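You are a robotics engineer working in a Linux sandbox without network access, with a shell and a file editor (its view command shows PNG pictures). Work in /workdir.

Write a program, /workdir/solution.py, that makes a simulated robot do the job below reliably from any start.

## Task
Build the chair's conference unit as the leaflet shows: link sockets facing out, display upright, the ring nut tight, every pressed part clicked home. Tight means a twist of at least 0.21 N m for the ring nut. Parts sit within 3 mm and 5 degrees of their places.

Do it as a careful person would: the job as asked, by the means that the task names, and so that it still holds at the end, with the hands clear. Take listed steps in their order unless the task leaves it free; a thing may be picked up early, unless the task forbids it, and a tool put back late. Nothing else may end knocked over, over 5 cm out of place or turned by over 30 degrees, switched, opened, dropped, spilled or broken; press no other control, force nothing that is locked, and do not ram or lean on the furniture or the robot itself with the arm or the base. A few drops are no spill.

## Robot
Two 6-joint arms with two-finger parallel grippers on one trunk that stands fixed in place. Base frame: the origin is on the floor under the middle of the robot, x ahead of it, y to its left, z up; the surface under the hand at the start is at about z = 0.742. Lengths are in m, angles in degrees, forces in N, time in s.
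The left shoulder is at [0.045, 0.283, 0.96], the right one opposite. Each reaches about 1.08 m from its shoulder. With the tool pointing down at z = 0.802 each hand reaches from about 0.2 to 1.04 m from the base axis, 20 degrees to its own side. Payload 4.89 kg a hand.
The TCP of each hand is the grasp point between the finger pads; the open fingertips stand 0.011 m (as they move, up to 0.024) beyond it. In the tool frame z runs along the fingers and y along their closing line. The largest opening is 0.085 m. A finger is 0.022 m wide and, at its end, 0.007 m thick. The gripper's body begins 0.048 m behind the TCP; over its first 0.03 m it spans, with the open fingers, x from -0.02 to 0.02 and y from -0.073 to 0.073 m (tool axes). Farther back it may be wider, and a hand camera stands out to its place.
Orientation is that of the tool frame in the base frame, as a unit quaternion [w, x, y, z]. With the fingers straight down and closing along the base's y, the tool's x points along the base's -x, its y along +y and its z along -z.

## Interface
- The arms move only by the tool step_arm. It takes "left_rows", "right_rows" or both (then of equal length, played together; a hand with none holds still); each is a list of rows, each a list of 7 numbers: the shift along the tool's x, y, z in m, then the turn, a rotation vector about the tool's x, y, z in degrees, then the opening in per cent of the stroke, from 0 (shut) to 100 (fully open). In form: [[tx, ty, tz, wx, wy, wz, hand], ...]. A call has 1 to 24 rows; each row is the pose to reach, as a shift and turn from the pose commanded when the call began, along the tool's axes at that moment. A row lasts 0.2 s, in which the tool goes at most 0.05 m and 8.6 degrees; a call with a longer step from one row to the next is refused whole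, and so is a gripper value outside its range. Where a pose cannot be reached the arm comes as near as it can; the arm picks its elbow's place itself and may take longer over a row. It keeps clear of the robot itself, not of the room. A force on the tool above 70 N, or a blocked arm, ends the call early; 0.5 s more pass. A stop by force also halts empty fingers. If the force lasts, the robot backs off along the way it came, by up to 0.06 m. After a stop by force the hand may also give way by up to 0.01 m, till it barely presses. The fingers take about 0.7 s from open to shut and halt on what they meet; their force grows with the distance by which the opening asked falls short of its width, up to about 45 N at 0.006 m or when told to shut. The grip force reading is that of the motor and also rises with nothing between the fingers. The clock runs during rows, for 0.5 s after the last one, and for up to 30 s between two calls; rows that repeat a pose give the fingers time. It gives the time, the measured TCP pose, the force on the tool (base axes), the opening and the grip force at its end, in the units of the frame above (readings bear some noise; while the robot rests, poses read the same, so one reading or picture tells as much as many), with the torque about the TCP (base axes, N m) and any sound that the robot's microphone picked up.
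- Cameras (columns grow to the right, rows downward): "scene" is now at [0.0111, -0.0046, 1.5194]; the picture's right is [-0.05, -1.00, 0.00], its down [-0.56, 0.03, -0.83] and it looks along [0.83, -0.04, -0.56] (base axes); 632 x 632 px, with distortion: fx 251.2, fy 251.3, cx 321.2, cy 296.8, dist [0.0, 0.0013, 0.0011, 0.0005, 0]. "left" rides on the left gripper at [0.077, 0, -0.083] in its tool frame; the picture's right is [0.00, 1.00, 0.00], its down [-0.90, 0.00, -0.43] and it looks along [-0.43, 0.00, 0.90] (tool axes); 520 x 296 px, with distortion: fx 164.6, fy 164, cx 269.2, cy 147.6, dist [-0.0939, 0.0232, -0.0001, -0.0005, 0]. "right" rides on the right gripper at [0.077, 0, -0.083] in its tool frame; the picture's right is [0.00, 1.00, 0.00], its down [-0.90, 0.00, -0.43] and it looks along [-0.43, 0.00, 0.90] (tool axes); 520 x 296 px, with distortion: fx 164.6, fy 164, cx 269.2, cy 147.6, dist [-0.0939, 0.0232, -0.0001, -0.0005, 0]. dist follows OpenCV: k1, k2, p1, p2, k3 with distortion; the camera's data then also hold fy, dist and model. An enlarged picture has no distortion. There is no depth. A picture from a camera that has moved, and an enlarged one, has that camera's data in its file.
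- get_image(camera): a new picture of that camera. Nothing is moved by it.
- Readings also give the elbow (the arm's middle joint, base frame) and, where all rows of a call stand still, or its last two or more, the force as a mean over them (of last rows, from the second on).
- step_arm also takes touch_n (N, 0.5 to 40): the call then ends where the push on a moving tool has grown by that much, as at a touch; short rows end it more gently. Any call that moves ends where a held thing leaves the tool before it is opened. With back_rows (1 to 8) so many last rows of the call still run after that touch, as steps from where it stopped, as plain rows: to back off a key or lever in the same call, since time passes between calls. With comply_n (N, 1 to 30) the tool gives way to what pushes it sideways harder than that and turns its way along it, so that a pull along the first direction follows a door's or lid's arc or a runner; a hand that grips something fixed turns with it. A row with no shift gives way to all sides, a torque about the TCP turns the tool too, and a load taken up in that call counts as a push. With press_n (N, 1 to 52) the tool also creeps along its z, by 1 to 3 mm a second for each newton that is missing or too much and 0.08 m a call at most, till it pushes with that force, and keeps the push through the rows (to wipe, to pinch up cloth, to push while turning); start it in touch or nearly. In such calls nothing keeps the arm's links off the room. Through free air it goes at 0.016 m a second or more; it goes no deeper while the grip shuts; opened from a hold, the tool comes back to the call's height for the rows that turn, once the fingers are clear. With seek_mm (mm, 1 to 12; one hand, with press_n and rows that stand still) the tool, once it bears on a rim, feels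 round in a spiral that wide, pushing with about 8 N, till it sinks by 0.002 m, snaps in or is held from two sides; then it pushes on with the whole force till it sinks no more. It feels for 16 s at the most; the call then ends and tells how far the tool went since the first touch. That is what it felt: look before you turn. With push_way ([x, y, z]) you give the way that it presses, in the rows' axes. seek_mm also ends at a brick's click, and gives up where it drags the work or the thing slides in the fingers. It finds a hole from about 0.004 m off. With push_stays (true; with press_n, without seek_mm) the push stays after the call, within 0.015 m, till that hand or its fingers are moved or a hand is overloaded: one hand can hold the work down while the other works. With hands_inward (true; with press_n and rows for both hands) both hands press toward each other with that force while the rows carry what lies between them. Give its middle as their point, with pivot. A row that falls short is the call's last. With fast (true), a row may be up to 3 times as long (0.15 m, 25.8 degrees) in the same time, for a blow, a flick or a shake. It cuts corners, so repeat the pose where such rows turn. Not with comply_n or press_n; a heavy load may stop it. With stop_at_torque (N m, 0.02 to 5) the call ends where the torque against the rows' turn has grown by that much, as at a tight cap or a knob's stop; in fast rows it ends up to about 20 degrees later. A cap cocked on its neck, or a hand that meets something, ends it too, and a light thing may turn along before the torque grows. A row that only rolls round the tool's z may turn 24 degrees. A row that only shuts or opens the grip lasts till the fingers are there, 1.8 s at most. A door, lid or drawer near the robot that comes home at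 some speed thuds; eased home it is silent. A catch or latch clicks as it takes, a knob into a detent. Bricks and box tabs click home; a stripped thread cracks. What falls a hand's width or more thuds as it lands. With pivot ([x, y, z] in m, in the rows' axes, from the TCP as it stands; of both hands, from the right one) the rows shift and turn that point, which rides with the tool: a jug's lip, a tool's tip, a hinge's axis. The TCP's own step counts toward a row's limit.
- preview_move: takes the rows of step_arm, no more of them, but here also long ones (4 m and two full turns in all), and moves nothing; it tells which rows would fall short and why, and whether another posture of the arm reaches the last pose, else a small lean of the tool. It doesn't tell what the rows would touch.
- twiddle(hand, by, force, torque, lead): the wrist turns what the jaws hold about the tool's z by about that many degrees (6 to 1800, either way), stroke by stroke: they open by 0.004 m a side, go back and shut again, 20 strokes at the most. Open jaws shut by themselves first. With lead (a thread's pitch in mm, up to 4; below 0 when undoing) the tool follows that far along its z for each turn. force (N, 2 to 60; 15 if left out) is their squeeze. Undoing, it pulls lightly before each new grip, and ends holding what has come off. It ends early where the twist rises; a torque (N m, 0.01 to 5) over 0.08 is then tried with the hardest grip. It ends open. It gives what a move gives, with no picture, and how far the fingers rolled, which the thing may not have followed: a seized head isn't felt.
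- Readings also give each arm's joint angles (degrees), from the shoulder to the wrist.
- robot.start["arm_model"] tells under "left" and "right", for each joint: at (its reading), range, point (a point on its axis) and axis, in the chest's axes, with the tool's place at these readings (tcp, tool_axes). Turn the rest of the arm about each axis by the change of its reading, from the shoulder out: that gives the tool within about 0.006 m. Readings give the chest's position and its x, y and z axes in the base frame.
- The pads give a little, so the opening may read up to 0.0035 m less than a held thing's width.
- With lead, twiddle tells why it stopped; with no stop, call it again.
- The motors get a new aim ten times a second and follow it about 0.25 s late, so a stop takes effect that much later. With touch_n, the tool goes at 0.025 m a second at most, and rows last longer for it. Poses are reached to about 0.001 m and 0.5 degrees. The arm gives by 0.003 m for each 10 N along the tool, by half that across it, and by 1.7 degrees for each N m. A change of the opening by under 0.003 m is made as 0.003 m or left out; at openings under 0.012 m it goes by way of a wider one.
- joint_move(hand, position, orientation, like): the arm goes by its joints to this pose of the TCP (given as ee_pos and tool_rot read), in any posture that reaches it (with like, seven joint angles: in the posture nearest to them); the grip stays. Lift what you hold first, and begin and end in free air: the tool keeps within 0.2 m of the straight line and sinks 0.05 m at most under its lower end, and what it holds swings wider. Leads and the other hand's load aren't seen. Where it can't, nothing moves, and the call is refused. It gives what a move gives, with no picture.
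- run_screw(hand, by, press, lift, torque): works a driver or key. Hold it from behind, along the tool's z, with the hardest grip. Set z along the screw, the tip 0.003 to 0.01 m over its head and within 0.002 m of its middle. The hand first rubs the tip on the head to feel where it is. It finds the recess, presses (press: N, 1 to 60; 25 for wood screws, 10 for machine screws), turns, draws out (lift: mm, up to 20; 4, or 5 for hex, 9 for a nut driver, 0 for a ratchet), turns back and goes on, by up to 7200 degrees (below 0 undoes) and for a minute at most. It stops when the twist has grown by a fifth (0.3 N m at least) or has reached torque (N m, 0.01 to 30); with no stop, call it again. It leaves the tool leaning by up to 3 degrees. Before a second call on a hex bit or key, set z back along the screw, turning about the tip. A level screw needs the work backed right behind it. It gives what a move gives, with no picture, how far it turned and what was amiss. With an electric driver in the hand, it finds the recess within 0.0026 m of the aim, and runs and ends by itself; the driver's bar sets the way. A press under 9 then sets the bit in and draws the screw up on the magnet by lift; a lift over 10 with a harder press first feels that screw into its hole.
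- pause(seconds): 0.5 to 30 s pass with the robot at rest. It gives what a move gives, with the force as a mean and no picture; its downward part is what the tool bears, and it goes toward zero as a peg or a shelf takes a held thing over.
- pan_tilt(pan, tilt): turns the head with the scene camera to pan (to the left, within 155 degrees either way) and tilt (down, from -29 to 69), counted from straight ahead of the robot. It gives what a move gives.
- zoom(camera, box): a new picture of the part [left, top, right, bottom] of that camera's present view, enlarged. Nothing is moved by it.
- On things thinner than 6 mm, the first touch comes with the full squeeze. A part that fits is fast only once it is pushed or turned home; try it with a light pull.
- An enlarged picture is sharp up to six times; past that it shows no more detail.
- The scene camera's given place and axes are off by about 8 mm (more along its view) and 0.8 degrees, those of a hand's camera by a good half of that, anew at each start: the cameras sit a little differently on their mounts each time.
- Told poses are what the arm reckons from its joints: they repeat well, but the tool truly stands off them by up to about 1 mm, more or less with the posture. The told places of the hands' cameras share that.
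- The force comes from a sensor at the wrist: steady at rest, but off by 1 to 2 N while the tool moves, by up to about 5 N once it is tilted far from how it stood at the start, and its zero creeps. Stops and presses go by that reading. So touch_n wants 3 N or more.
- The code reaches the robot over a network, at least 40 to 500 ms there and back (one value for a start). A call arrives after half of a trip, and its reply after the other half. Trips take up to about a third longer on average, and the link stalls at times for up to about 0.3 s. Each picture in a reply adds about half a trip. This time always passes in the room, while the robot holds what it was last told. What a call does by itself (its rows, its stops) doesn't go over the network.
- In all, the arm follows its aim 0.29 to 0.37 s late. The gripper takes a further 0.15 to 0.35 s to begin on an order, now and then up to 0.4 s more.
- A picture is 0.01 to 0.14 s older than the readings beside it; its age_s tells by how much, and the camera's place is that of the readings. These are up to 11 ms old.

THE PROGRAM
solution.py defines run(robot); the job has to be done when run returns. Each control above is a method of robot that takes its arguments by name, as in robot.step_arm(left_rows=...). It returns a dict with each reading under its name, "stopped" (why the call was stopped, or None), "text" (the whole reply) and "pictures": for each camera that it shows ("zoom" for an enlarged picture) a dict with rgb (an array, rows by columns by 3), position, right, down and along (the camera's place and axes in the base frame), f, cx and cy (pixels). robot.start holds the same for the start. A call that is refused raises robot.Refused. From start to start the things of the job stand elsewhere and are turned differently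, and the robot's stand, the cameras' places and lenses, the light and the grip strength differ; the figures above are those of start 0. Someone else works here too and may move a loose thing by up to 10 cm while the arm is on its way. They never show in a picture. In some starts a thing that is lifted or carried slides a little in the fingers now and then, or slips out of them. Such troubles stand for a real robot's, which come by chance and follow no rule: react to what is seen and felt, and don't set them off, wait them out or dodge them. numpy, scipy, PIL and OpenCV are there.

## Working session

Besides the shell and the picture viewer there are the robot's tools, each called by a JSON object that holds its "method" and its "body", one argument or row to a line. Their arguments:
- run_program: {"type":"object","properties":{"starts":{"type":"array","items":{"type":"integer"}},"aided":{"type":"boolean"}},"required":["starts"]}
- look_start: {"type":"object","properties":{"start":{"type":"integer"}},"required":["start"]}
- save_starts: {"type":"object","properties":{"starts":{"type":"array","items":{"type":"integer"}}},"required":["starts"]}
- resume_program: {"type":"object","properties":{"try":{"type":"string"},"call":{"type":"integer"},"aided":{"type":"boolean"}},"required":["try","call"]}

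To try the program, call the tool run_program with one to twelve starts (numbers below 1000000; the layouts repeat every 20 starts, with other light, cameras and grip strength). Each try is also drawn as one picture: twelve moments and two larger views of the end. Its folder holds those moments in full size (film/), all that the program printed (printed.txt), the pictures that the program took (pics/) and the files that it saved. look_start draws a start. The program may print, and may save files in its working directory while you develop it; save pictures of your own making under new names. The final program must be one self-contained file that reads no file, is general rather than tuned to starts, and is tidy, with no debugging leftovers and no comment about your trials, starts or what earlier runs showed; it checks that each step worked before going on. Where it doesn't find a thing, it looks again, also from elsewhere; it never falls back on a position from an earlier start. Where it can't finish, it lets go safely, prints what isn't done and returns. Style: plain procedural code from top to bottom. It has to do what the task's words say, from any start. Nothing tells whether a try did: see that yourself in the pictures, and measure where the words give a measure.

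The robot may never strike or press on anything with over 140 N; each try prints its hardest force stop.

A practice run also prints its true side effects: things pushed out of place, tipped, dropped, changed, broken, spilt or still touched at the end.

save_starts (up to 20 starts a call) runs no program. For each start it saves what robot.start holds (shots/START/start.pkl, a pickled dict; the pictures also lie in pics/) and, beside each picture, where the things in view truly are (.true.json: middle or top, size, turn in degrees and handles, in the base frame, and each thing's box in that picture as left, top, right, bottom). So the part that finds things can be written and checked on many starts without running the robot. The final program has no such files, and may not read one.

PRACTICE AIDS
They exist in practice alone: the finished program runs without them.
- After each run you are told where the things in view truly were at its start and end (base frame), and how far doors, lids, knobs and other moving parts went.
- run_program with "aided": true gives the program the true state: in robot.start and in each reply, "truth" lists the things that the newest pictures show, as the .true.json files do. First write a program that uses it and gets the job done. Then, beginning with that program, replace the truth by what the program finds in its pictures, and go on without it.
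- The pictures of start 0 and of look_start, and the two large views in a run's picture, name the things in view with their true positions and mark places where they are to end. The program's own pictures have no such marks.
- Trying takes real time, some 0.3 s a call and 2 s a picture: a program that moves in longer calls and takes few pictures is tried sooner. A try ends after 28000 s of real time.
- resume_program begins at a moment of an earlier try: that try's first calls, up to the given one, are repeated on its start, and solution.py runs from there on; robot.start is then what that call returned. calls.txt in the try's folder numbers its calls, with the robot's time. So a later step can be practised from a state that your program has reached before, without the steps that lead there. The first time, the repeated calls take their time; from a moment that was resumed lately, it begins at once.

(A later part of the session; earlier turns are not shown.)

```bash
cd /workdir && cat src/c_model* src/d_arm* src/e_eye*
```

```text
# ---------------------------------------------------------------- outlines of solids

def outside(solid, points):
    """Signed distance from a solid's side wall, at each point's height."""
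    x, y, wide, deep, corner = (np.interp(points[..., 2], solid["z"], column) if np.ptp(column) else column[0]
                                for column in solid["shapes"].T)
    dx = np.abs(points[..., 0] - x) - wide / 2 + corner
    dy = np.abs(points[..., 1] - y) - deep / 2 + corner
    return np.hypot(np.maximum(dx, 0), np.maximum(dy, 0)) + np.minimum(np.maximum(dx, dy), 0) - corner


def depth_in(solid, points):
    """How deep points lie inside a solid; below zero it is about their distance from it."""
    z = points[..., 2]
    depth = np.minimum(-outside(solid, points), np.minimum(solid["z"][-1] - z, z - solid["z"][0]))
    for hole in solid["holes"]:
        depth = np.minimum(depth, np.maximum(outside(hole, points), np.maximum(hole["z"][0] - z, z - hole["z"][-1]) - 1))
    return depth


def border(z, shape, angles):
    """The points of a shape's border at which it faces in the given directions."""
    x, y, wide, deep, corner = shape
    way = np.c_[np.cos(angles), np.sin(angles)]
    return np.c_[[x, y] + np.sign(way) * [wide / 2 - corner, deep / 2 - corner] + corner * way, np.full(len(way), z)]


def rim(z, shape):
    """Points and tangents along a shape's border."""
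    x, y, wide, deep, corner = shape
    if max(wide, deep) < 2 * corner + 0.01:
        angles = np.linspace(0, 2 * np.pi, int(np.clip(1.5 * wide, 20, 60)), endpoint=False)
        return np.c_[border(z, shape, angles), -np.sin(angles), np.cos(angles), 0 * angles]
    found = []
    for nx, ny in ((1, 0), (0, 1), (-1, 0), (0, -1)):
        half = (deep if nx else wide) / 2 - corner - 0.7
        for along in np.linspace(-half, half, int(np.clip(3 * np.sqrt(abs(half)), 4, 30))):
            found.append([x + nx * wide / 2 - ny * along, y + ny * deep / 2 + nx * along, z, -ny, nx, 0])
    return np.array(found)


def flanks(solid, eye):
    """Points and tangents on the lines where a solid's side wall turns away from the eye."""
    angles = np.radians(np.arange(1, 360, 2))
    about = np.c_[-np.sin(angles), np.cos(angles), 0 * angles]
    borders = [border(z, shape, angles) for z, shape in zip(solid["z"], solid["shapes"])]
    found, below = [], None
    for lower, upper, shown in zip(borders, borders[1:], solid["shown"]):
        facing = (np.cross(about, upper - lower) * (eye - lower)).sum(axis=1) > 0
        for i in np.flatnonzero(facing != np.roll(facing, 1)):
            length = np.linalg.norm(upper[i] - lower[i])
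            way = (upper[i] - lower[i]) / length
            found += [[*(lower[i] + along * way), *way] for along in np.arange(1.5, length - 1, max(2, length / 30))]
        if below is not None and not shown:
            found += list(np.c_[lower, about][facing != below][2::5])
        below = facing
    return np.array(found).reshape(-1, 6)


def edges(solids, eye):
    """Points and tangents on the edges of the solids, hidden or not."""
    found = []
    for solid in solids:
        lines = np.vstack([flanks(solid, eye)] + [rim(z, shape) for piece in (solid, *solid["holes"]) for z, shape, shown
                                                  in zip(piece["z"], piece["shapes"], piece["shown"]) if shown])
        found.append(lines[depth_in(solid, lines[:, :3]) > -0.3])
    return np.vstack(found)


def in_sight(solids, points, eye):
    """Which points the eye sees past the solids, all in the solids' frame."""
    ray = eye - points
    ray /= np.linalg.norm(ray, axis=1, keepdims=True)
    path = points[:, None] + np.r_[0.3:3:0.4, 3:20:1.0, 20:90:2.0][:, None] * ray[:, None]
    seen = np.ones(len(points), bool)
    for solid in solids:
        corners = hull_points([solid])
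        near = np.nonzero(((path > corners.min(axis=0) - 1) & (path < corners.max(axis=0) + 1)).all(axis=2))
        seen[near[0][depth_in(solid, path[near]) > 0.04]] = False
    return seen


def hull_points(solids):
    angles = np.radians(np.arange(7.5, 360, 15))
    return np.vstack([border(z, shape, angles) for solid in solids for z, shape in zip(solid["z"], solid["shapes"])])


def middle_of(solids):
    points = hull_points(solids)
    return (points.min(axis=0) + points.max(axis=0)) / 2


def grounded(name, pose):
    """The pose, raised or lowered until the part rests on the table."""
    points = np.vstack([hull_points(SHAPES[kind(name)]), np.zeros(3)])
    return shift(z=state["table"] - carry(pose, points)[:, 2].min()) @ pose


def laid_at(name, pose, place):
    """The pose, shifted so that the part rests on the table with its middle over the place."""
    return grounded(name, shift(*(place[:2] - carry(pose, middle_of(SHAPES[kind(name)]))[:2])) @ pose)


def moved(solids, x, y, z):
    return [dict(solid, z=solid["z"] + z, shapes=solid["shapes"] + [x, y, 0, 0, 0], holes=moved(solid["holes"], x, y, z))
            for solid in solids]


# ---------------------------------------------------------------- the arms

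STROKE = 85.0
CAMERA = np.array([[0, -0.9025, -0.4307, 77], [1, 0, 0, 0], [0, -0.4307, 0.9025, -83], [0, 0, 0, 1]])
ARM_SPAN = 808.0


def call(control, **arguments):
    reply = getattr(state["robot"], control)(**arguments)
    state["last"].update(reply)
    sounds = " ".join(line for line in reply["text"].splitlines() if line.startswith("heard"))
    state["clicked"] |= "snap" in sounds or "click" in sounds
    if sounds or reply["stopped"]: log("!", sounds, reply["stopped"])  #dbg
    return reply


def tool(hand):
    w, x, y, z = state["last"][hand + "_tool_rot"]
    pose = shift(*(1000 * np.array(state["last"][hand + "_ee_pos"])))
    pose[:3, :3] = Rotation.from_quat([x, y, z, w]).as_matrix()
    return pose


def gap(hand):
    return 1000 * state["last"][hand + "_gripper_width"]


def force(hand):
    return np.array(state["last"][hand + "_ft_force"])


def tip_length(opening):
    """How far the fingertips stand beyond the TCP: they swing forward as they close."""
    return np.sqrt(57.5 ** 2 - (opening / 2 - 5.6) ** 2) - 33.1


def wrist_joints(hand, pose):
    """The places of the three wrist joints, from the tool back, with the tool at that pose."""
    side = 1 if hand == "left" else -1
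    wrist = carry(pose, [0, 0, -242])
    x, y, _ = wrist - state["shoulder"][hand]
    azimuth = np.arctan2(y, x) + side * np.arcsin(min(1, 134 / np.hypot(x, y)))
    leftward = np.array([-np.sin(azimuth), np.cos(azimuth), 0])
    bend = wrist - 100 * unit_vector(np.cross(pose[:3, 2], leftward))
    return wrist, bend, bend + 134 * side * leftward


def posture(hand, pose):
    """Distance from shoulder to wrist, and the last joint's angle, with the tool at that pose."""
    wrist, bend, forearm_end = wrist_joints(hand, pose)
    x, y, _ = (wrist - bend) @ pose[:3, :3]
    return np.linalg.norm(forearm_end - state["shoulder"][hand]), np.degrees(np.arctan2(y, -x))


def strain(hand, pose):
    """How awkward a pose is for the arm; infinite where it is out of reach."""
    span, roll = posture(hand, pose)
    if not 330 < span < ARM_SPAN or abs(roll) > 135:
        return np.inf
    return max(0, span - 765) / 15 + (roll / 70) ** 2


def drawn_in(hand, pose):
    """The pose, shifted toward the shoulder until the arm reaches it."""
    inward = np.r_[(state["shoulder"][hand] - pose[:3, 3])[:2], 0]
    while posture(hand, pose)[0] > ARM_SPAN:
        pose = shift(*(3 * unit_vector(inward))) @ pose
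    return pose


def within_reach(points):
    return np.min([np.linalg.norm(points - state["shoulder"][hand], axis=-1) for hand in HANDS], axis=0) < 1130


def azimuth_to(hand, point):
    way = point[:2] - state["shoulder"][hand][:2]
    return np.degrees(np.arctan2(way[1], way[0]))


def play(hand, poses, **options):
    """Runs one row for each pose, and keeps track of the pose that is commanded."""
    percent = float(np.clip(100 * state["opening"][hand] / STROKE, 0, 100))
    steps = [between(state["aim"][hand], pose) / [1000, 1000, 1000, 1, 1, 1] for pose in poses]
    reply = call("step_arm", **{hand + "_rows": [step.tolist() + [percent] for step in steps]}, **options)
    state["aim"][hand] = tool(hand) if reply["stopped"] else poses[-1]
    return reply


def move(hand, *goals, pace=45.0, settle=0, **options):
    """Takes the tool through the goals in straight lines, pace mm a row."""
    path, here = [], state["aim"][hand]
    for goal in goals:
        step = between(here, goal)
        count = int(max(1, np.ceil(np.linalg.norm(step[:3]) / pace), np.ceil(np.linalg.norm(step[3:]) / 8)))
        path += [here @ twist(step * (k + 1) / count) for k in range(count)]
        here = goal
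    path += [here] * settle
    for first in range(0, len(path), 24):
        stopped = play(hand, path[first:first + 24], **options)["stopped"]
        if stopped:
            raise Trouble(f"the {hand} arm was stopped: {stopped}")


def arrive(hand, *goals, pace=45.0):
    """A move that ends at rest in free air, where the force reading is zeroed."""
    move(hand, *goals, pace=pace, settle=3)
    error = between(state["aim"][hand], tool(hand))
    if np.abs(error).max() > 2:
        log("off aim", error)  #dbg
        state["aim"][hand] = tool(hand)
        move(hand, goals[-1], settle=3)
        error = between(state["aim"][hand], tool(hand))
    if np.abs(error).max() > 3:
        state["aim"][hand] = tool(hand)
        raise Trouble(f"the {hand} arm fell short")
    state["aim"][hand] = state["aim"][hand] @ twist(0.3 * error)
    state["tare"] = force(hand)


def raised(hand, pose):
    """The pose, lifted to where the hand and its load pass over everything on the mat."""
    level = state["table"] + (365 if "gooseneck" in state["built"] else 108)
    return drawn_in(hand, shift(z=max(0, level - pose[2, 3])) @ pose)


def rise(hand):
    here = state["aim"][hand]
    lift = (raised(hand, here) - here)[2, 3]
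    if lift > 3:
        move(hand, shift(z=min(lift / 2, 25)) @ here, raised(hand, here), pace=25)


def travel(hand, goal):
    """Goes up, across by way of a point between that is nearer to the robot, and down to the goal."""
    rise(hand)
    here, there = state["aim"][hand], raised(hand, goal)
    (x0, y0, z0), (x1, y1, z1) = here[:3, 3], there[:3, 3]
    headings = []
    for pose in (here, there):
        ahead = azimuth_to(hand, pose[:3, 3])
        headings.append(ahead + (heading_of(pose) - ahead + 180) % 360 - 180)
    start, end = turn(z=-headings[0]) @ here, turn(z=-headings[1]) @ there
    halfway = turn(z=np.mean(headings)) @ start @ twist(between(start, end) / 2)
    halfway[:3, 3] = (x0 + x1) / 2 - 0.1 * abs(y1 - y0), (y0 + y1) / 2, max(z0, z1)
    arrive(hand, drawn_in(hand, halfway), there, there, drawn_in(hand, goal))


def park(hand):
    """Takes an arm out to its side, clear of the other one and of the head's view."""
    side = 1 if hand == "left" else -1
    place = shift(380, side * 640, 1030) @ pointing(side * 30, 0)
    if np.linalg.norm(between(place, state["aim"][hand])) > 10:
        travel(hand, place)


def use(hand):
    park("left" if hand == "right" else "right")
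    state["hand"], state["table"] = hand, state["heights"].get(hand, state["table"])


def grip(hand, opening):
    state["opening"][hand] = opening
    play(hand, [state["aim"][hand]] * 2)


def gripper_solids(opening):
    """Fingers, linkage, body and camera as slabs in the tool's frame."""
    tip, inner = tip_length(opening), opening / 2
    solids = [slab(-110, -48, box(0, 0, 76, 76, 30)), slab(-101, -65, box(77, 0, 40, 32))]
    for side in (-1, 1):
        solids += [slab(tip - 38, tip, box(0, side * (inner + 4), 22.5, 8)),
                   slab(tip - 45, tip - 18, box(0, side * (inner + 8), 28, 14)),
                   slab(tip - 100, tip - 38, box(0, side * (inner + 12), 40, 24)),
                   slab(tip - 100, tip - 44, box(0, side * (inner + 28), 28, 18))]
    return solids


# ---------------------------------------------------------------- pictures and fitting

def raw_pixels(hand, points):
    """Where points fall in a hand camera's whole, distorted picture."""
    lens = state["lens"][hand]
    seen = local(tool(hand) @ CAMERA @ state["mount"][hand], points)
    flat = seen[:, :2] / np.maximum(seen[:, 2:], 20)
    square = np.minimum((flat ** 2).sum(axis=1, keepdims=True), 4)
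    return flat * (1 + lens["dist"][0] * square + lens["dist"][1] * square ** 2) * lens["f"] + [lens["cx"], lens["cy"]]


def snap(hand, points, margin):
    """An enlarged picture from a hand's camera that takes in the points and a margin around them."""
    points = (points[:, None] + margin * np.vstack([np.eye(3), -np.eye(3)])).reshape(-1, 3)
    size = np.array(state["lens"][hand]["rgb"].shape[1::-1], float)
    pixels = np.clip(raw_pixels(hand, points), 0, size)
    half = np.clip((np.ptp(pixels, axis=0) / size).max(), 1 / 6, 1) * size / 2
    middle = np.clip((pixels.min(axis=0) + pixels.max(axis=0)) / 2, half, size - half)
    view = view_of(hand, enlarged(hand, np.r_[middle - half, middle + half]))
    for solid in gripper_solids(gap(hand)):
        if solid["shapes"][0, 0] == 0:
            hide(view, carry(view["tool"], hull_points([solid])))
    return view


def enlarged(camera, window):
    return call("zoom", camera=camera, box=[float(v) for v in window])["pictures"]["zoom"]


def view_of(camera, picture):
    """A picture with its camera's data, a mask of what is open to view, and the solids that screen other things."""
    told = shift(*(1000 * np.array(picture["position"])))
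    told[:3, :3] = Rotation.from_matrix(np.c_[picture["right"], picture["down"], picture["along"]]).as_matrix()
    return {"camera": camera, "told": told, "tool": told @ np.linalg.inv(CAMERA), "f": picture["f"],
            "centre": np.array([picture["cx"], picture["cy"]]), "rgb": picture["rgb"],
            "smooth": cv2.GaussianBlur(picture["rgb"].astype(np.float32), (0, 0), 0.7),
            "open": np.pad(np.ones(np.subtract(picture["rgb"].shape[:2], 4), np.uint8), 2), "screens": [], "edges": {}}


def eye(view):
    return view["told"] @ state["mount"][view["camera"]]


def project(view, points):
    seen = local(eye(view), points)
    return seen[..., :2] / np.maximum(seen[..., 2:], 5) * view["f"] + view["centre"]


def hide(view, points):
    """Marks the part of a picture that the convex hull of the points covers."""
    hull = cv2.convexHull(np.clip(project(view, points), -20000, 20000).astype(np.int32))
    cv2.fillConvexPoly(view["open"], hull, 0)


def pixel_values(image, pixels):
    """The image at the nearest pixels; zero outside it."""
    u, v = np.rint(pixels[..., 0]).astype(int), np.rint(pixels[..., 1]).astype(int)
    inside = (u >= 2) & (v >= 2) & (u < image.shape[1] - 2) & (v < image.shape[0] - 2)
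    values = image[np.where(inside, v, 0), np.where(inside, u, 0)]
    values[~inside] = 0
    return values


def linearise(view, pose, points, tangents):
    """Pixels and normals of edge points, and how the pixels follow the part's pose."""
    relative = np.linalg.inv(eye(view)) @ pose
    seen = carry(relative, points)
    depth = np.maximum(seen[:, 2], 5)
    lens = np.zeros((len(seen), 2, 3))
    lens[:, 0, 0] = lens[:, 1, 1] = 1
    lens[:, :, 2] = -seen[:, :2] / depth[:, None]
    lens *= view["f"] / depth[:, None, None]
    in_part = lens @ relative[:3, :3]
    follow = np.concatenate([in_part, np.radians(np.cross(points[:, None], in_part))], axis=2)
    along = np.einsum("nij,nj->ni", in_part, tangents)
    along /= np.linalg.norm(along, axis=1, keepdims=True) + 1e-9
    return seen[:, :2] / depth[:, None] * view["f"] + view["centre"], np.c_[along[:, 1], -along[:, 0]], follow


def visible_edges(solids, pose, view):
    """Points and tangents, in the solids' frame, on the edges that the picture can show."""
    camera = eye(view)[:3, 3]
    lines = edges(solids, local(pose, camera))
    lines = lines[pixel_values(view["open"], project(view, carry(pose, lines[:, :3]))) > 0]
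    for screen, place in [(solids, pose)] + view["screens"]:
        lines = lines[in_sight(screen, local(place, carry(pose, lines[:, :3])), local(place, camera))]
    return lines[:, :3], lines[:, 3:]


def edge_maps(view, blur):
    """For eight directions, how plainly an edge runs near each pixel, between 0 and 255."""
    blur = float(np.clip(round(blur), 1, 8))
    if blur not in view["edges"]:
        power, angle = np.zeros((2, *view["open"].shape), np.float32)
        for channel in range(3):
            dx, dy = (cv2.Sobel(view["smooth"][..., channel], cv2.CV_32F, *axis, scale=1 / 8) for axis in ((1, 0), (0, 1)))
            np.arctan2(dy, dx, out=angle, where=dx ** 2 + dy ** 2 > power)
            power = np.maximum(power, dx ** 2 + dy ** 2)
        plain = 255 * power / (power + 16) * view["open"]
        maps = view["edges"][blur] = np.zeros((*plain.shape, 8), np.uint8)
        for k in range(8):
            maps[..., k] = cv2.GaussianBlur(plain * cv2.pow(np.cos(angle - k * np.pi / 8), 8), (0, 0), 0.7 * blur)
    return view["edges"][blur]


def edge_scores(solids, pose, view, grid, step):
    """How well the solids' edges match those in the picture, for each shift of the grid."""
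    points, tangents = visible_edges(solids, pose, view)
    if len(points) < 12:
        return np.zeros(len(grid))
    keep = np.linspace(0, len(points) - 1, min(len(points), 250)).astype(int)
    _, normals, follow = linearise(view, pose, points[keep], tangents[keep])
    maps = edge_maps(view, 0.6 * step * np.median(np.linalg.norm(follow[:, :, :3], axis=(1, 2))) / 1.4)
    bins = np.rint(np.arctan2(normals[:, 1], normals[:, 0]) * 8 / np.pi).astype(int) % 8
    scores = []
    for shifts in np.array_split(grid, len(grid) // 500 + 1):
        pixels = np.rint(project(view, carry(pose, points[keep]) + shifts[:, None])).astype(int)
        u, v = np.clip(pixels[..., 0], 0, maps.shape[1] - 1), np.clip(pixels[..., 1], 0, maps.shape[0] - 1)
        scores.append((maps[v, u, bins] * (u == pixels[..., 0]) * (v == pixels[..., 1])).mean(axis=1))
    return np.concatenate(scores)


def sweep(solids, pose, views, spans, step, yaws=(0,)):
    """Tries a grid of shifts, and turns about the vertical; gives the pose whose edges match best."""
    axes = [np.arange(-(span // step), span // step + 1) * step for span in spans]
    grid = np.stack(np.meshgrid(*axes), axis=-1).reshape(-1, 3)
    middle = carry(pose, middle_of(solids))
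    best = (0.0, pose)
    for yaw in yaws:
        spun = shift(*middle) @ turn(z=yaw) @ shift(*-middle) @ pose
        scores = sum(edge_scores(solids, spun, view, grid, step) for view in views)
        if scores.max() > best[0]:
            best = (scores.max(), shift(*grid[scores.argmax()]) @ spun)
    return best[1]


def nearest_edges(view, pixels, normals, reach):
    """Distance along each normal to the likeliest edge within reach, and that edge's contrast."""
    steps = np.arange(-reach - 1, reach + 1.01, 0.5)
    line = pixels[:, None] + steps[:, None] * normals[:, None]
    side = np.c_[-normals[:, 1], normals[:, 0]][:, None]
    colours = sum(cv2.remap(view["smooth"], (line + k * side).astype(np.float32), None, cv2.INTER_LINEAR,
                            borderMode=cv2.BORDER_REPLICATE) for k in (-1.5, 0, 1.5)) / 3
    slope = np.linalg.norm(colours[:, 2:] - colours[:, :-2], axis=2)
    before, here, after, steps = slope[:, :-2], slope[:, 1:-1], slope[:, 2:], steps[2:-2]
    merit = np.where((here >= after) & (here > before), np.sqrt(here) * np.exp(-(steps / reach) ** 2), 0)
    row, best = np.arange(len(pixels)), merit.argmax(axis=1)
    before, here, after = before[row, best], here[row, best], after[row, best]
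    distance = steps[best] + 0.25 * (before - after) / np.minimum(before - 2 * here + after, -1e-6)
    contrast = np.where(merit.max(axis=1) > 0, here, 0)
    return np.where(contrast > 3, distance, reach), np.where(contrast > 3, contrast, 0)


def edge_misfits(view, pose, points, tangents, reach):
    """For each edge point: how it follows the pose across its edge, how far off that edge is found, and its contrast."""
    pixels, normals, follow = linearise(view, pose, points, tangents)
    return np.column_stack([np.einsum("ni,nij->nj", normals, follow), *nearest_edges(view, pixels, normals, reach)])


def fit(solids, pose, views, slack, reaches=(6, 4, 3, 2, 2)):
    """Refines a pose until the solids' edges lie on those in the pictures.

    slack tells how far the pose may be expected to shift along, and turn about, the base's axes; reaches how many
    pixels far each round seeks. Gives the pose and the share of the edges that were found.
    """
    start = pose
    stiffness = np.kron(np.eye(2), pose[:3, :3]) / np.maximum(slack, 1e-3)[:, None]
    prior = stiffness.T @ stiffness
    shown = [(view, *visible_edges(solids, pose, view)) for view in views]
    shown = [entry for entry in shown if len(entry[1]) >= 12]
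    if not shown:
        return pose, 0.0
    for reach in reaches:
        table = np.vstack([edge_misfits(view, pose, points, tangents, reach) for view, points, tangents in shown])
        rows, distances, contrasts, change = table[:, :6], table[:, 6], table[:, 7], np.zeros(6)
        for _ in range(6):
            weights = 0.2 * np.minimum(1, contrasts / 15) ** 2 / (1 + ((distances - rows @ change) / (0.3 * reach)) ** 2)
            change = np.linalg.solve(rows.T @ (rows * weights[:, None]) + prior,
                                     rows.T @ (weights * distances) - prior @ between(start, pose))
        pose = pose @ twist(change)
    return pose, float(np.mean((np.abs(distances - rows @ change) < 1.2) & (contrasts > 0)))
```

```bash
cd /workdir && cat src/f_find* src/g_look*
```

```text
# ---------------------------------------------------------------- finding things on the mat

MAT = np.array([140, 175, 205], np.float32)
# Ranges of hue, saturation and value, in a picture that is balanced so that the mat has its colour above.
COLOURS = {
    "mat": ((195, 222), (0.2, 0.6), (45, 250)),
    "red": ((-20, 11), (0.35, 1), (70, 400)),
    "orange": ((12, 40), (0.2, 1), (90, 400)),
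    "yellow": ((42, 80), (0.2, 1), (90, 400)),
    "green": ((100, 160), (0.2, 1), (50, 400)),
    "blue": ((213, 235), (0.6, 1), (130, 400)),
    "cyan": ((180, 214), (0.22, 1), (170, 400)),
    "slate": ((219, 245), (0.12, 0.5), (60, 170)),
    "black": ((-60, 300), (0, 1), (0, 48)),
    "dark": ((-60, 300), (0, 0.3), (0, 105)),
    "dim": ((-60, 300), (0, 0.6), (0, 150)),
    "dull": ((-60, 300), (0, 0.25), (0, 150)),
    "grey": ((-60, 300), (0, 0.21), (70, 215)),
    "steel": ((-60, 300), (0, 0.2), (40, 400)),
    "metal": ((-60, 300), (0, 0.18), (80, 400)),
    "pale": ((-60, 300), (0, 0.18), (140, 400)),
    "cream": ((-60, 300), (0, 0.28), (140, 400)),
    "white": ((-60, 300), (0, 0.18), (205, 400)),
}
# What each thing looks like: colours along shapes at given heights.
LOOKS = {
    "shell": [("dull", 20, box(0, -82, 185, 22)), ("pale", 6, box(12, -6, 68, 22))],
    "cover": [("grey", 12, box(0, 0, 186, 116)), ("mat", 4, disc(-58, 16, 16)), ("mat", 4, box(40, 4, 50, 14)),
              ("pale", 17, box(64, -41, 24, 0))],
    "leaflet": [("dark", 20, box(152, -19, 70, 0)), ("pale", 12, box(-45, -23, 280, 0)), ("pale", 30, box(-195, -13, 20, 0)),
                ("mat", 0, box(0, -42, 400, 0))],
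    "board": [("green", 2, box(0, -15, 91, 41)), ("pale", 4.5, box(26, -22, 14, 8)), ("cream", 11, box(0, 14, 30, 0))],
    "gooseneck": [("red", 10, box(95, 0, 6, 6)), ("dark", 10, box(0, 0, 160, 0)), ("dark", 10, box(-102, 0, 24, 10))],
    "display": [("dull", 14, box(0, -5, 68, 24)), ("cyan", 14, box(0, 14, 56, 0)), ("dim", 14, box(0, 19.3, 30, 0))],
    "driver": [("dark", 29, disc(0, 0, 35)), ("metal", 26, disc(0, 0, 4))],
    "grille": [("slate", 14, disc(0, 0, 8)), ("dim", 14, disc(0, 0, 38))],
    "foam": [("black", 28, disc(0, 0, 16)), ("black", 12, disc(0, 0, 16))],
    "red key": [("red", 12, box(0, 0, 38, 12))],
    "blue key": [("blue", 12, box(0, 0, 19, 13))],
    "orange key": [("orange", 10, disc(0, 0, 10))],
    "yellow key": [("yellow", 10, disc(0, 0, 10))],
    "green key": [("green", 10, disc(0, 0, 10))],
    "socket": [("yellow", 20, box(0, 13.5, 15, 0)), ("steel", 20, box(0, 0, 15, 15))],
    "ballast": [("steel", 22, box(0, 0, 41, 19)), ("steel", 22, box(0, 0, 30, 0))],
    "knob": [("white", 15, disc(0, 0, 4)), ("white", 15, disc(0, 0, 13))],
    "nut": [("steel", 10, disc(0, 0, 24))],
}


def coloured(view, colour):
    """The pixels of a picture that have the colour and are not hidden."""
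    if "hsv" not in view:
        hue, saturation, value = cv2.split(cv2.cvtColor(view["smooth"], cv2.COLOR_RGB2HSV))
        bluish = view["smooth"][(np.abs(hue - 205) < 25) & (saturation > 0.12) & (value > 0.8 * np.median(value))]
        view["hsv"] = cv2.cvtColor(view["smooth"] * (MAT / np.median(bluish, axis=0) if len(bluish) else 1), cv2.COLOR_RGB2HSV)
        view["hsv"][..., 0] = (view["hsv"][..., 0] + 60) % 360 - 60
    if colour not in view:
        view[colour] = cv2.inRange(view["hsv"], *np.array(COLOURS[colour], float).T.copy()) // 255
    return view[colour] & view["open"]


def likeness(view, name, spots, yaw):
    """Between 0 and 1, how well the colours fit the thing's lying at each spot, with the mat around it."""
    def shows(mask, which, points):
        offsets = (points @ (eye(view).T @ turn(z=yaw))[:3, :3].T).astype(np.float32)
        x, y, z = (seen[which, k, None] + offsets[:, k] for k in range(3))
        u = np.clip(x / z * view["f"] + float(view["centre"][0] + 0.5), 0, mask.shape[1] - 1).astype(np.int32)
        v = np.clip(y / z * view["f"] + float(view["centre"][1] + 0.5), 0, mask.shape[0] - 1).astype(np.int32)
        return mask.take(v * mask.shape[1] + u)

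    seen = local(eye(view), spots).astype(np.float32)
    score = np.ones(len(spots))
    for colour, z, shape in LOOKS[kind(name)]:
        points = rim(z, shape)[:, :3]
        which = np.flatnonzero(score > 0.15)
        score[which] *= 0.1 + 0.9 * shows(coloured(view, colour), which, points[::len(points) // 14]).mean(axis=1)
    if name != "leaflet":
        corners = carry(resting(name), hull_points(SHAPES[kind(name)]))
        low, high = corners.min(axis=0), corners.max(axis=0)
        size = (high - low)[:2] + 8 + 0.05 * (high - low).max()
        ring = rim(0, box(*(low + high)[:2] / 2, *size, size[0] / 2 if name in ROUND else 0))[::2, :3]
        free = 2 * coloured(view, "mat") + (1 - view["open"])
        which = np.flatnonzero(score > 0.15)
        score[which] *= np.maximum(shows(free, which, ring), shows(free, which, ring + high[2] * UP)).mean(axis=1) ** 2 / 4
    return np.where(score > 0.15, score, 0)


def settle_on_table(name, pose, views, span, step, yaws):
    """Refines the pose of a thing on the table by its edges; also gives the share of them that were found."""
    solids, turns = SHAPES[kind(name)], name not in ROUND or abs(pose[2, 2]) < 0.9
    pose = sweep(solids, pose, views, (span, span, 0), step, yaws if turns else (0,))
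    return fit(solids, pose, views, [4, 4, 0, 0, 0, 5 * turns], (3, 2, 2) if views[0]["camera"] == "scene" else (6, 4, 3, 2, 2))


def mat_area(view):
    """The pixels within the mat's outline."""
    outlines, _ = cv2.findContours(cv2.erode(coloured(view, "mat"), np.ones((3, 3))), cv2.RETR_EXTERNAL, cv2.CHAIN_APPROX_SIMPLE)
    area = np.zeros_like(view["open"])
    if outlines:
        cv2.fillConvexPoly(area, cv2.convexHull(max(outlines, key=cv2.contourArea)), 1)
    return area


def busy_spots(view):
    """Points of the table, 2 mm apart, that lie within the mat's outline and do not show the bare mat."""
    busy = mat_area(view)
    spots = np.stack(np.meshgrid(np.arange(300, 1300, 2), np.arange(-900, 1000, 2), state["table"]), axis=-1).reshape(-1, 3)
    spots = spots[pixel_values(busy, project(view, spots + 40 * UP)) > 0]
    busy &= cv2.dilate(cv2.erode(view["open"] - coloured(view, "mat"), np.ones((2, 2))), np.ones((17, 17)))
    return spots[pixel_values(busy, project(view, spots + 10 * UP)) > 0]


def strays(view, name):
    """Places on the mat where the open part of a picture shows something of the part's size and colours, likeliest first."""
    foreign = cv2.erode(mat_area(view), np.ones((15, 15))) & cv2.erode(view["open"], np.ones((7, 7))) & (1 - coloured(view, "mat"))
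    count, labels, sizes, centres = cv2.connectedComponentsWithStats(cv2.morphologyEx(foreign, cv2.MORPH_OPEN, np.ones((3, 3))))
    alike = np.max([coloured(view, colour) for colour, _, _ in LOOKS[kind(name)]], axis=0)
    girth, camera, found = np.prod(np.ptp(hull_points(SHAPES[kind(name)]), axis=0)) ** (1 / 3), eye(view), []
    for k in range(1, count):
        ray = camera[:3, :3] @ np.r_[(centres[k] - view["centre"]) / view["f"], 1]
        distance = (state["table"] + 10 - camera[2, 3]) / ray[2]
        ratio = np.sqrt(sizes[k, cv2.CC_STAT_AREA]) * distance / view["f"] / girth
        found.append(((0.3 + alike[labels == k].mean()) * min(ratio, 1 / ratio) ** 2, camera[:3, 3] + distance * ray))
    log("strays", sorted([(round(float(score), 2), place.round().tolist()) for score, place in found if score > 0.05])[::-1][:6])  #dbg
    return [place for score, place in sorted(found, key=lambda entry: -entry[0]) if score > 0.12 and within_reach(place)]


def find(view, name, spots):
    """The likeliest pose of a thing at one of the spots, or None where nothing looks like it."""
    corners = carry(resting(name), hull_points(SHAPES[kind(name)]))
    radius = np.hypot(*corners.T[:2]).max()
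    spots = spots[pixel_values(view["open"], project(view, spots + 0.8 * min(corners[:, 2].max(), 25) * UP)) > 0]
    coarse = 8 if np.ptp(corners[:, 1]) > 100 else 4 if radius > 50 else 2
    spots = spots[(spots[:, :2] % coarse == 0).all(axis=1) & (within_reach(spots) | (name == "leaflet"))]
    spacing = np.clip(350 / radius, 3, 12)
    yaws = [-90] if name in ROUND else np.arange(-180, 0 if name in TWO_WAY else 180, spacing)
    scores = np.array([likeness(view, name, spots, yaw) for yaw in yaws], np.float32)
    best, best_merit = None, 0.15 if name in ("shell", "leaflet") else 0.28
    for _ in range(20):
        if scores.max(initial=0) <= best_merit:
            break
        i, j = np.unravel_index(scores.argmax(), scores.shape)
        turns = np.arange(-90, 90, 6) if name in TWO_WAY else spacing * np.arange(-1.5, 1.6, 0.5)
        pose = upright(*spots[j, :2], yaws[i]) @ resting(name)
        if name in ("shell", "cover"):
            pose = sweep(SHAPES[name], pose, [view], (30, 30, 0), 3, np.arange(-15, 16, 2.5))
        pose, share = settle_on_table(name, pose, [view], coarse + 3, 1.2, turns)
        state.setdefault("dbg", []).append((name, round(float(scores[i, j]), 2), round(share, 2)))  #dbg
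        if scores[i, j] * share ** 2 > best_merit:
            best, best_merit = pose, scores[i, j] * share ** 2
        scores[:, np.linalg.norm(spots - spots[j], axis=1) < min(radius, 25)] = 0
    return best


def find_all(view, names):
    """Poses of those of the named things that the picture shows; each one found hides its place from the later ones."""
    spots, found = busy_spots(view), {}
    for name in sorted(names, key=lambda name: list(LOOKS).index(kind(name))):
        pose = find(view, name, spots)
        if pose is not None:
            found[name] = pose
            for solid in SHAPES[kind(name)]:
                hide(view, carry(pose, hull_points([solid])))
    return found


# ---------------------------------------------------------------- looking at the work

def unit_solids():
    """The shell with the parts that are built in."""
    return SHAPES["shell"] + [solid for name in state["built"] for solid in moved(SHAPES[kind(name)], *SEATS[name])]


def scenery(but):
    """The solids and the pose of the unit and of each loose thing but one."""
    return [(unit_solids() if name == "shell" else SHAPES[kind(name)], pose) for name, pose in state["where"].items() if name != but]


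def hide_known(view, but):
    for solids, pose in scenery(but):
        for solid in solids:
            hide(view, carry(pose, hull_points([solid])))


def overview():
    """With both arms parked, a wide and sharp picture of the table, joined from eight enlargements."""
    for hand in HANDS:
        park(hand)
    lens = state["lens"]["scene"]
    scale = min(lens["f"], lens["cx"] / 0.912, (lens["rgb"].shape[1] - lens["cx"]) / 0.912)
    half = 0.235 * scale
    tiles = [enlarged("scene", [u - half, v - half, u + half, v + half]) for v in lens["cy"] + scale * np.array([0, 0.25])
             for u in lens["cx"] + scale * np.array([-0.675, -0.225, 0.225, 0.675])]
    first, last = tiles[0], tiles[-1]
    size = [first["cx"], first["cy"]] + np.subtract(last["rgb"].shape[1::-1], [last["cx"], last["cy"]]) * first["f"] / last["f"]
    joined = np.zeros((int(size[1]), int(size[0]), 3), np.uint8)
    for tile in reversed(tiles):
        k = first["f"] / tile["f"]
        placing = np.array([[k, 0, first["cx"] - k * tile["cx"]], [0, k, first["cy"] - k * tile["cy"]]])
        cv2.warpAffine(tile["rgb"], placing, joined.shape[1::-1], joined, cv2.INTER_CUBIC, cv2.BORDER_TRANSPARENT)
    return view_of("scene", dict(first, rgb=joined))


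def viewpoint(hand, target, heading, pitch, distance):
    """A tool pose from which the camera sees the target clear of the fingers; it leans farther where the reach needs that."""
    for lean in np.arange(pitch, 46, 3):
        pose = pointing(heading, lean)
        pose[:3, 3] = target - carry(pose @ CAMERA, [0, -0.2 * distance, distance])
        if posture(hand, pose)[0] < ARM_SPAN + 15:
            break
    return drawn_in(hand, pose)


def sighting(view, pose):
    """The shell's edge points and where a picture shows them."""
    points, _ = visible_edges(SHAPES["shell"], pose, view)
    return view, points, project(view, carry(pose, points))


def solve_mount(camera, sightings, slack):
    """Finds how a camera sits on its mount, and the shell's pose, from sightings that must agree; gives the misfit in pixels."""
    shell = state["where"]["shell"]

    def misfit(x):
        state["mount"][camera] = twist(x[:6] * slack[:6])
        state["where"]["shell"] = shell @ shift(*(x[6:9] * slack[6:9])) @ turn(z=x[9] * slack[9])
        return np.concatenate([(project(view, carry(state["where"]["shell"], points)) - pixels).ravel() * 3 / np.sqrt(len(points))
                               for view, points, pixels in sightings] + [x])

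    return np.sqrt((misfit(least_squares(misfit, np.zeros(10)).x)[:-10] ** 2).sum() / 9 / len(sightings))


def trace_unit(view, slack):
    """Seeks the unit all round its last known pose."""
    solids = unit_solids()
    pose = sweep(solids, state["where"]["shell"], [view], (130, 130, 0), 3.5, np.arange(-45, 46, 3))
    pose, share = fit(solids, pose, [view], slack, (6, 4, 3, 2, 2))
    log("trace", view["camera"], between(state["where"]["shell"], pose), share); overlay(view, [(solids, pose)], "trace")  #dbg
    if share < 0.45:
        raise Trouble("the unit was not found")
    return pose


def find_shell():
    """The shell's rough pose, as the head sees it, or else a hand from high over the mat."""
    view = overview()
    shell = find(view, "shell", busy_spots(view))
    for hand in HANDS:
        if shell is None:
            place = np.r_[state["shoulder"][hand][:2] * [1, 0.6] + [800, 0], state["table"]]
            use(hand)
            travel(hand, viewpoint(hand, place, 0, 0, 400))
            view = snap(hand, place[None], 400)
            shell = find(view, "shell", busy_spots(view))
    if shell is None:
        raise Trouble("the shell was not found")
    return shell


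def calibrate(hand):
    """Looks at the shell from five sides to find the hand camera's true place, the table's height and the shell's pose."""
    use(hand)
    solids, shell = SHAPES["shell"], state["where"]["shell"]
    ahead, sightings = azimuth_to(hand, shell[:3, 3]), []
    travel(hand, viewpoint(hand, shell[:3, 3], ahead, 0, 280))
    shell = state["where"]["shell"] = trace_unit(snap(hand, carry(shell, hull_points(solids)), 80), [10, 10, 10, 0, 0, 3])
    for heading, pitch, distance in ((0, 0, 280), (80, 0, 180), (0, 28, 180), (-80, 0, 180), (0, -12, 190)):
        travel(hand, viewpoint(hand, shell[:3, 3], ahead + heading, pitch, distance))
        view = snap(hand, carry(shell, hull_points(solids)), 12)
        pose = sweep(solids, shell, [view], (24, 24, 12), 3, (-2, 0, 2))
        pose, share = fit(solids, pose, [view], [8, 8, 8, 2, 2, 3], (4, 3, 2, 2, 2))
        log("cal", between(shell, pose), share, len(sighting(view, pose)[1])); overlay(view, [(solids, pose)], "cal")  #dbg
        if share > 0.6:
            sightings.append(sighting(view, pose))
    if len(sightings) < 4 or solve_mount(hand, sightings, [6, 6, 10, 0.6, 0.6, 0.6, 50, 50, 30, 20]) > 1.2:
        raise Trouble("the views of the shell do not agree")
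    log("CAL", hand, between(np.eye(4), state["mount"][hand]), state["where"]["shell"][:3, 3], yaw_of(state["where"]["shell"]))  #dbg
    state["table"] = state["heights"][hand] = state["heights"]["scene"] = state["where"]["shell"][2, 3]
    return state["where"]["shell"]


def get_bearings():
    """Finds the shell, calibrates the three cameras on it, and finds the other things."""
    state["mount"] = {camera: np.eye(4) for camera in (*HANDS, "scene")}
    state["where"] = {"shell": find_shell()}
    before = calibrate("left")
    view = overview()
    from_head = sighting(view, trace_unit(view, [20, 20, 20, 0, 0, 3]))
    if np.abs(between(before, calibrate("right"))).max() > 5:
        raise Trouble("the shell has been moved")
    solve_mount("scene", [from_head], [6, 6, 10, 0.6, 0.6, 0.6, 0.1, 0.1, 0.1, 0.02])
    note_things(view)


def note_things(view):
    """Notes where a picture shows the leaflet and the parts that are not built in yet."""
    state["where"] = {"shell": state["where"]["shell"]}
    hide_known(view, None)
    state["where"].update(find_all(view, ["leaflet"] + [name for name in SEATS if name not in state["built"]]))
    state["overview"] = dict(view, edges={})
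    log_things(view)  #dbg


def look_again():
    """Finds the unit and the loose things anew, since any of them may have been moved."""
    view = overview()
    state["table"] = state["where"]["shell"][2, 3] = state["heights"]["scene"]
    state["where"]["shell"] = trace_unit(view, [4, 4, 0, 0, 0, 3])
    note_things(view)


def measure_unit(hand, screens=()):
    """Measures the unit's pose from where the hand is."""
    solids, before = unit_solids(), state["where"]["shell"]
    view = snap(hand, carry(before, hull_points(SHAPES["shell"])), 0)
    view["screens"] += screens
    shell, share = fit(solids, before, [view], [2, 2, 1, 0.1, 0.1, 1])
    if share < 0.5:
        other = fit(solids, sweep(solids, before, [view], (16, 16, 0), 1.5, np.arange(-9, 10, 1.5)), [view], [2, 2, 1, 0.1, 0.1, 1])
        shell, share = other if other[1] > share + 0.1 else (shell, share)
    log("unit", between(before, shell), share); overlay(view, [(solids, shell)], "unit")  #dbg
    if share < 0.33:
        raise Trouble("the unit is not where it was seen")
    state["where"]["shell"] = shell


def seat_of(name):
    return state["where"]["shell"] @ shift(*SEATS[name])


def sits_right(hand, name, highest):
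    """Whether a part is seen to stand straight in its seat, at most that far above it."""
    solids, seat = SHAPES[name][:2] if name == "gooseneck" else SHAPES[kind(name)], seat_of(name)
    view = snap(hand, carry(seat, hull_points(solids)), 10)
    view["screens"].append((unit_solids(), state["where"]["shell"]))
    pose = sweep(solids, seat @ shift(z=3), [view], (0.5, 0.5, 5), 0.5)
    pose, share = fit(solids, pose, [view], [0.5, 0.5, 3, 2, 2, 0 if name in ANY_WAY else 2])
    log("SEATED", name, between(seat, pose), share, true_seat(name)); overlay(view, [(solids, pose)], "seated" + name)  #dbg
    return share > 0.35 and (np.abs(between(seat, pose)) < [2.5, 2.5, highest, 4, 4, 4]).all()
```

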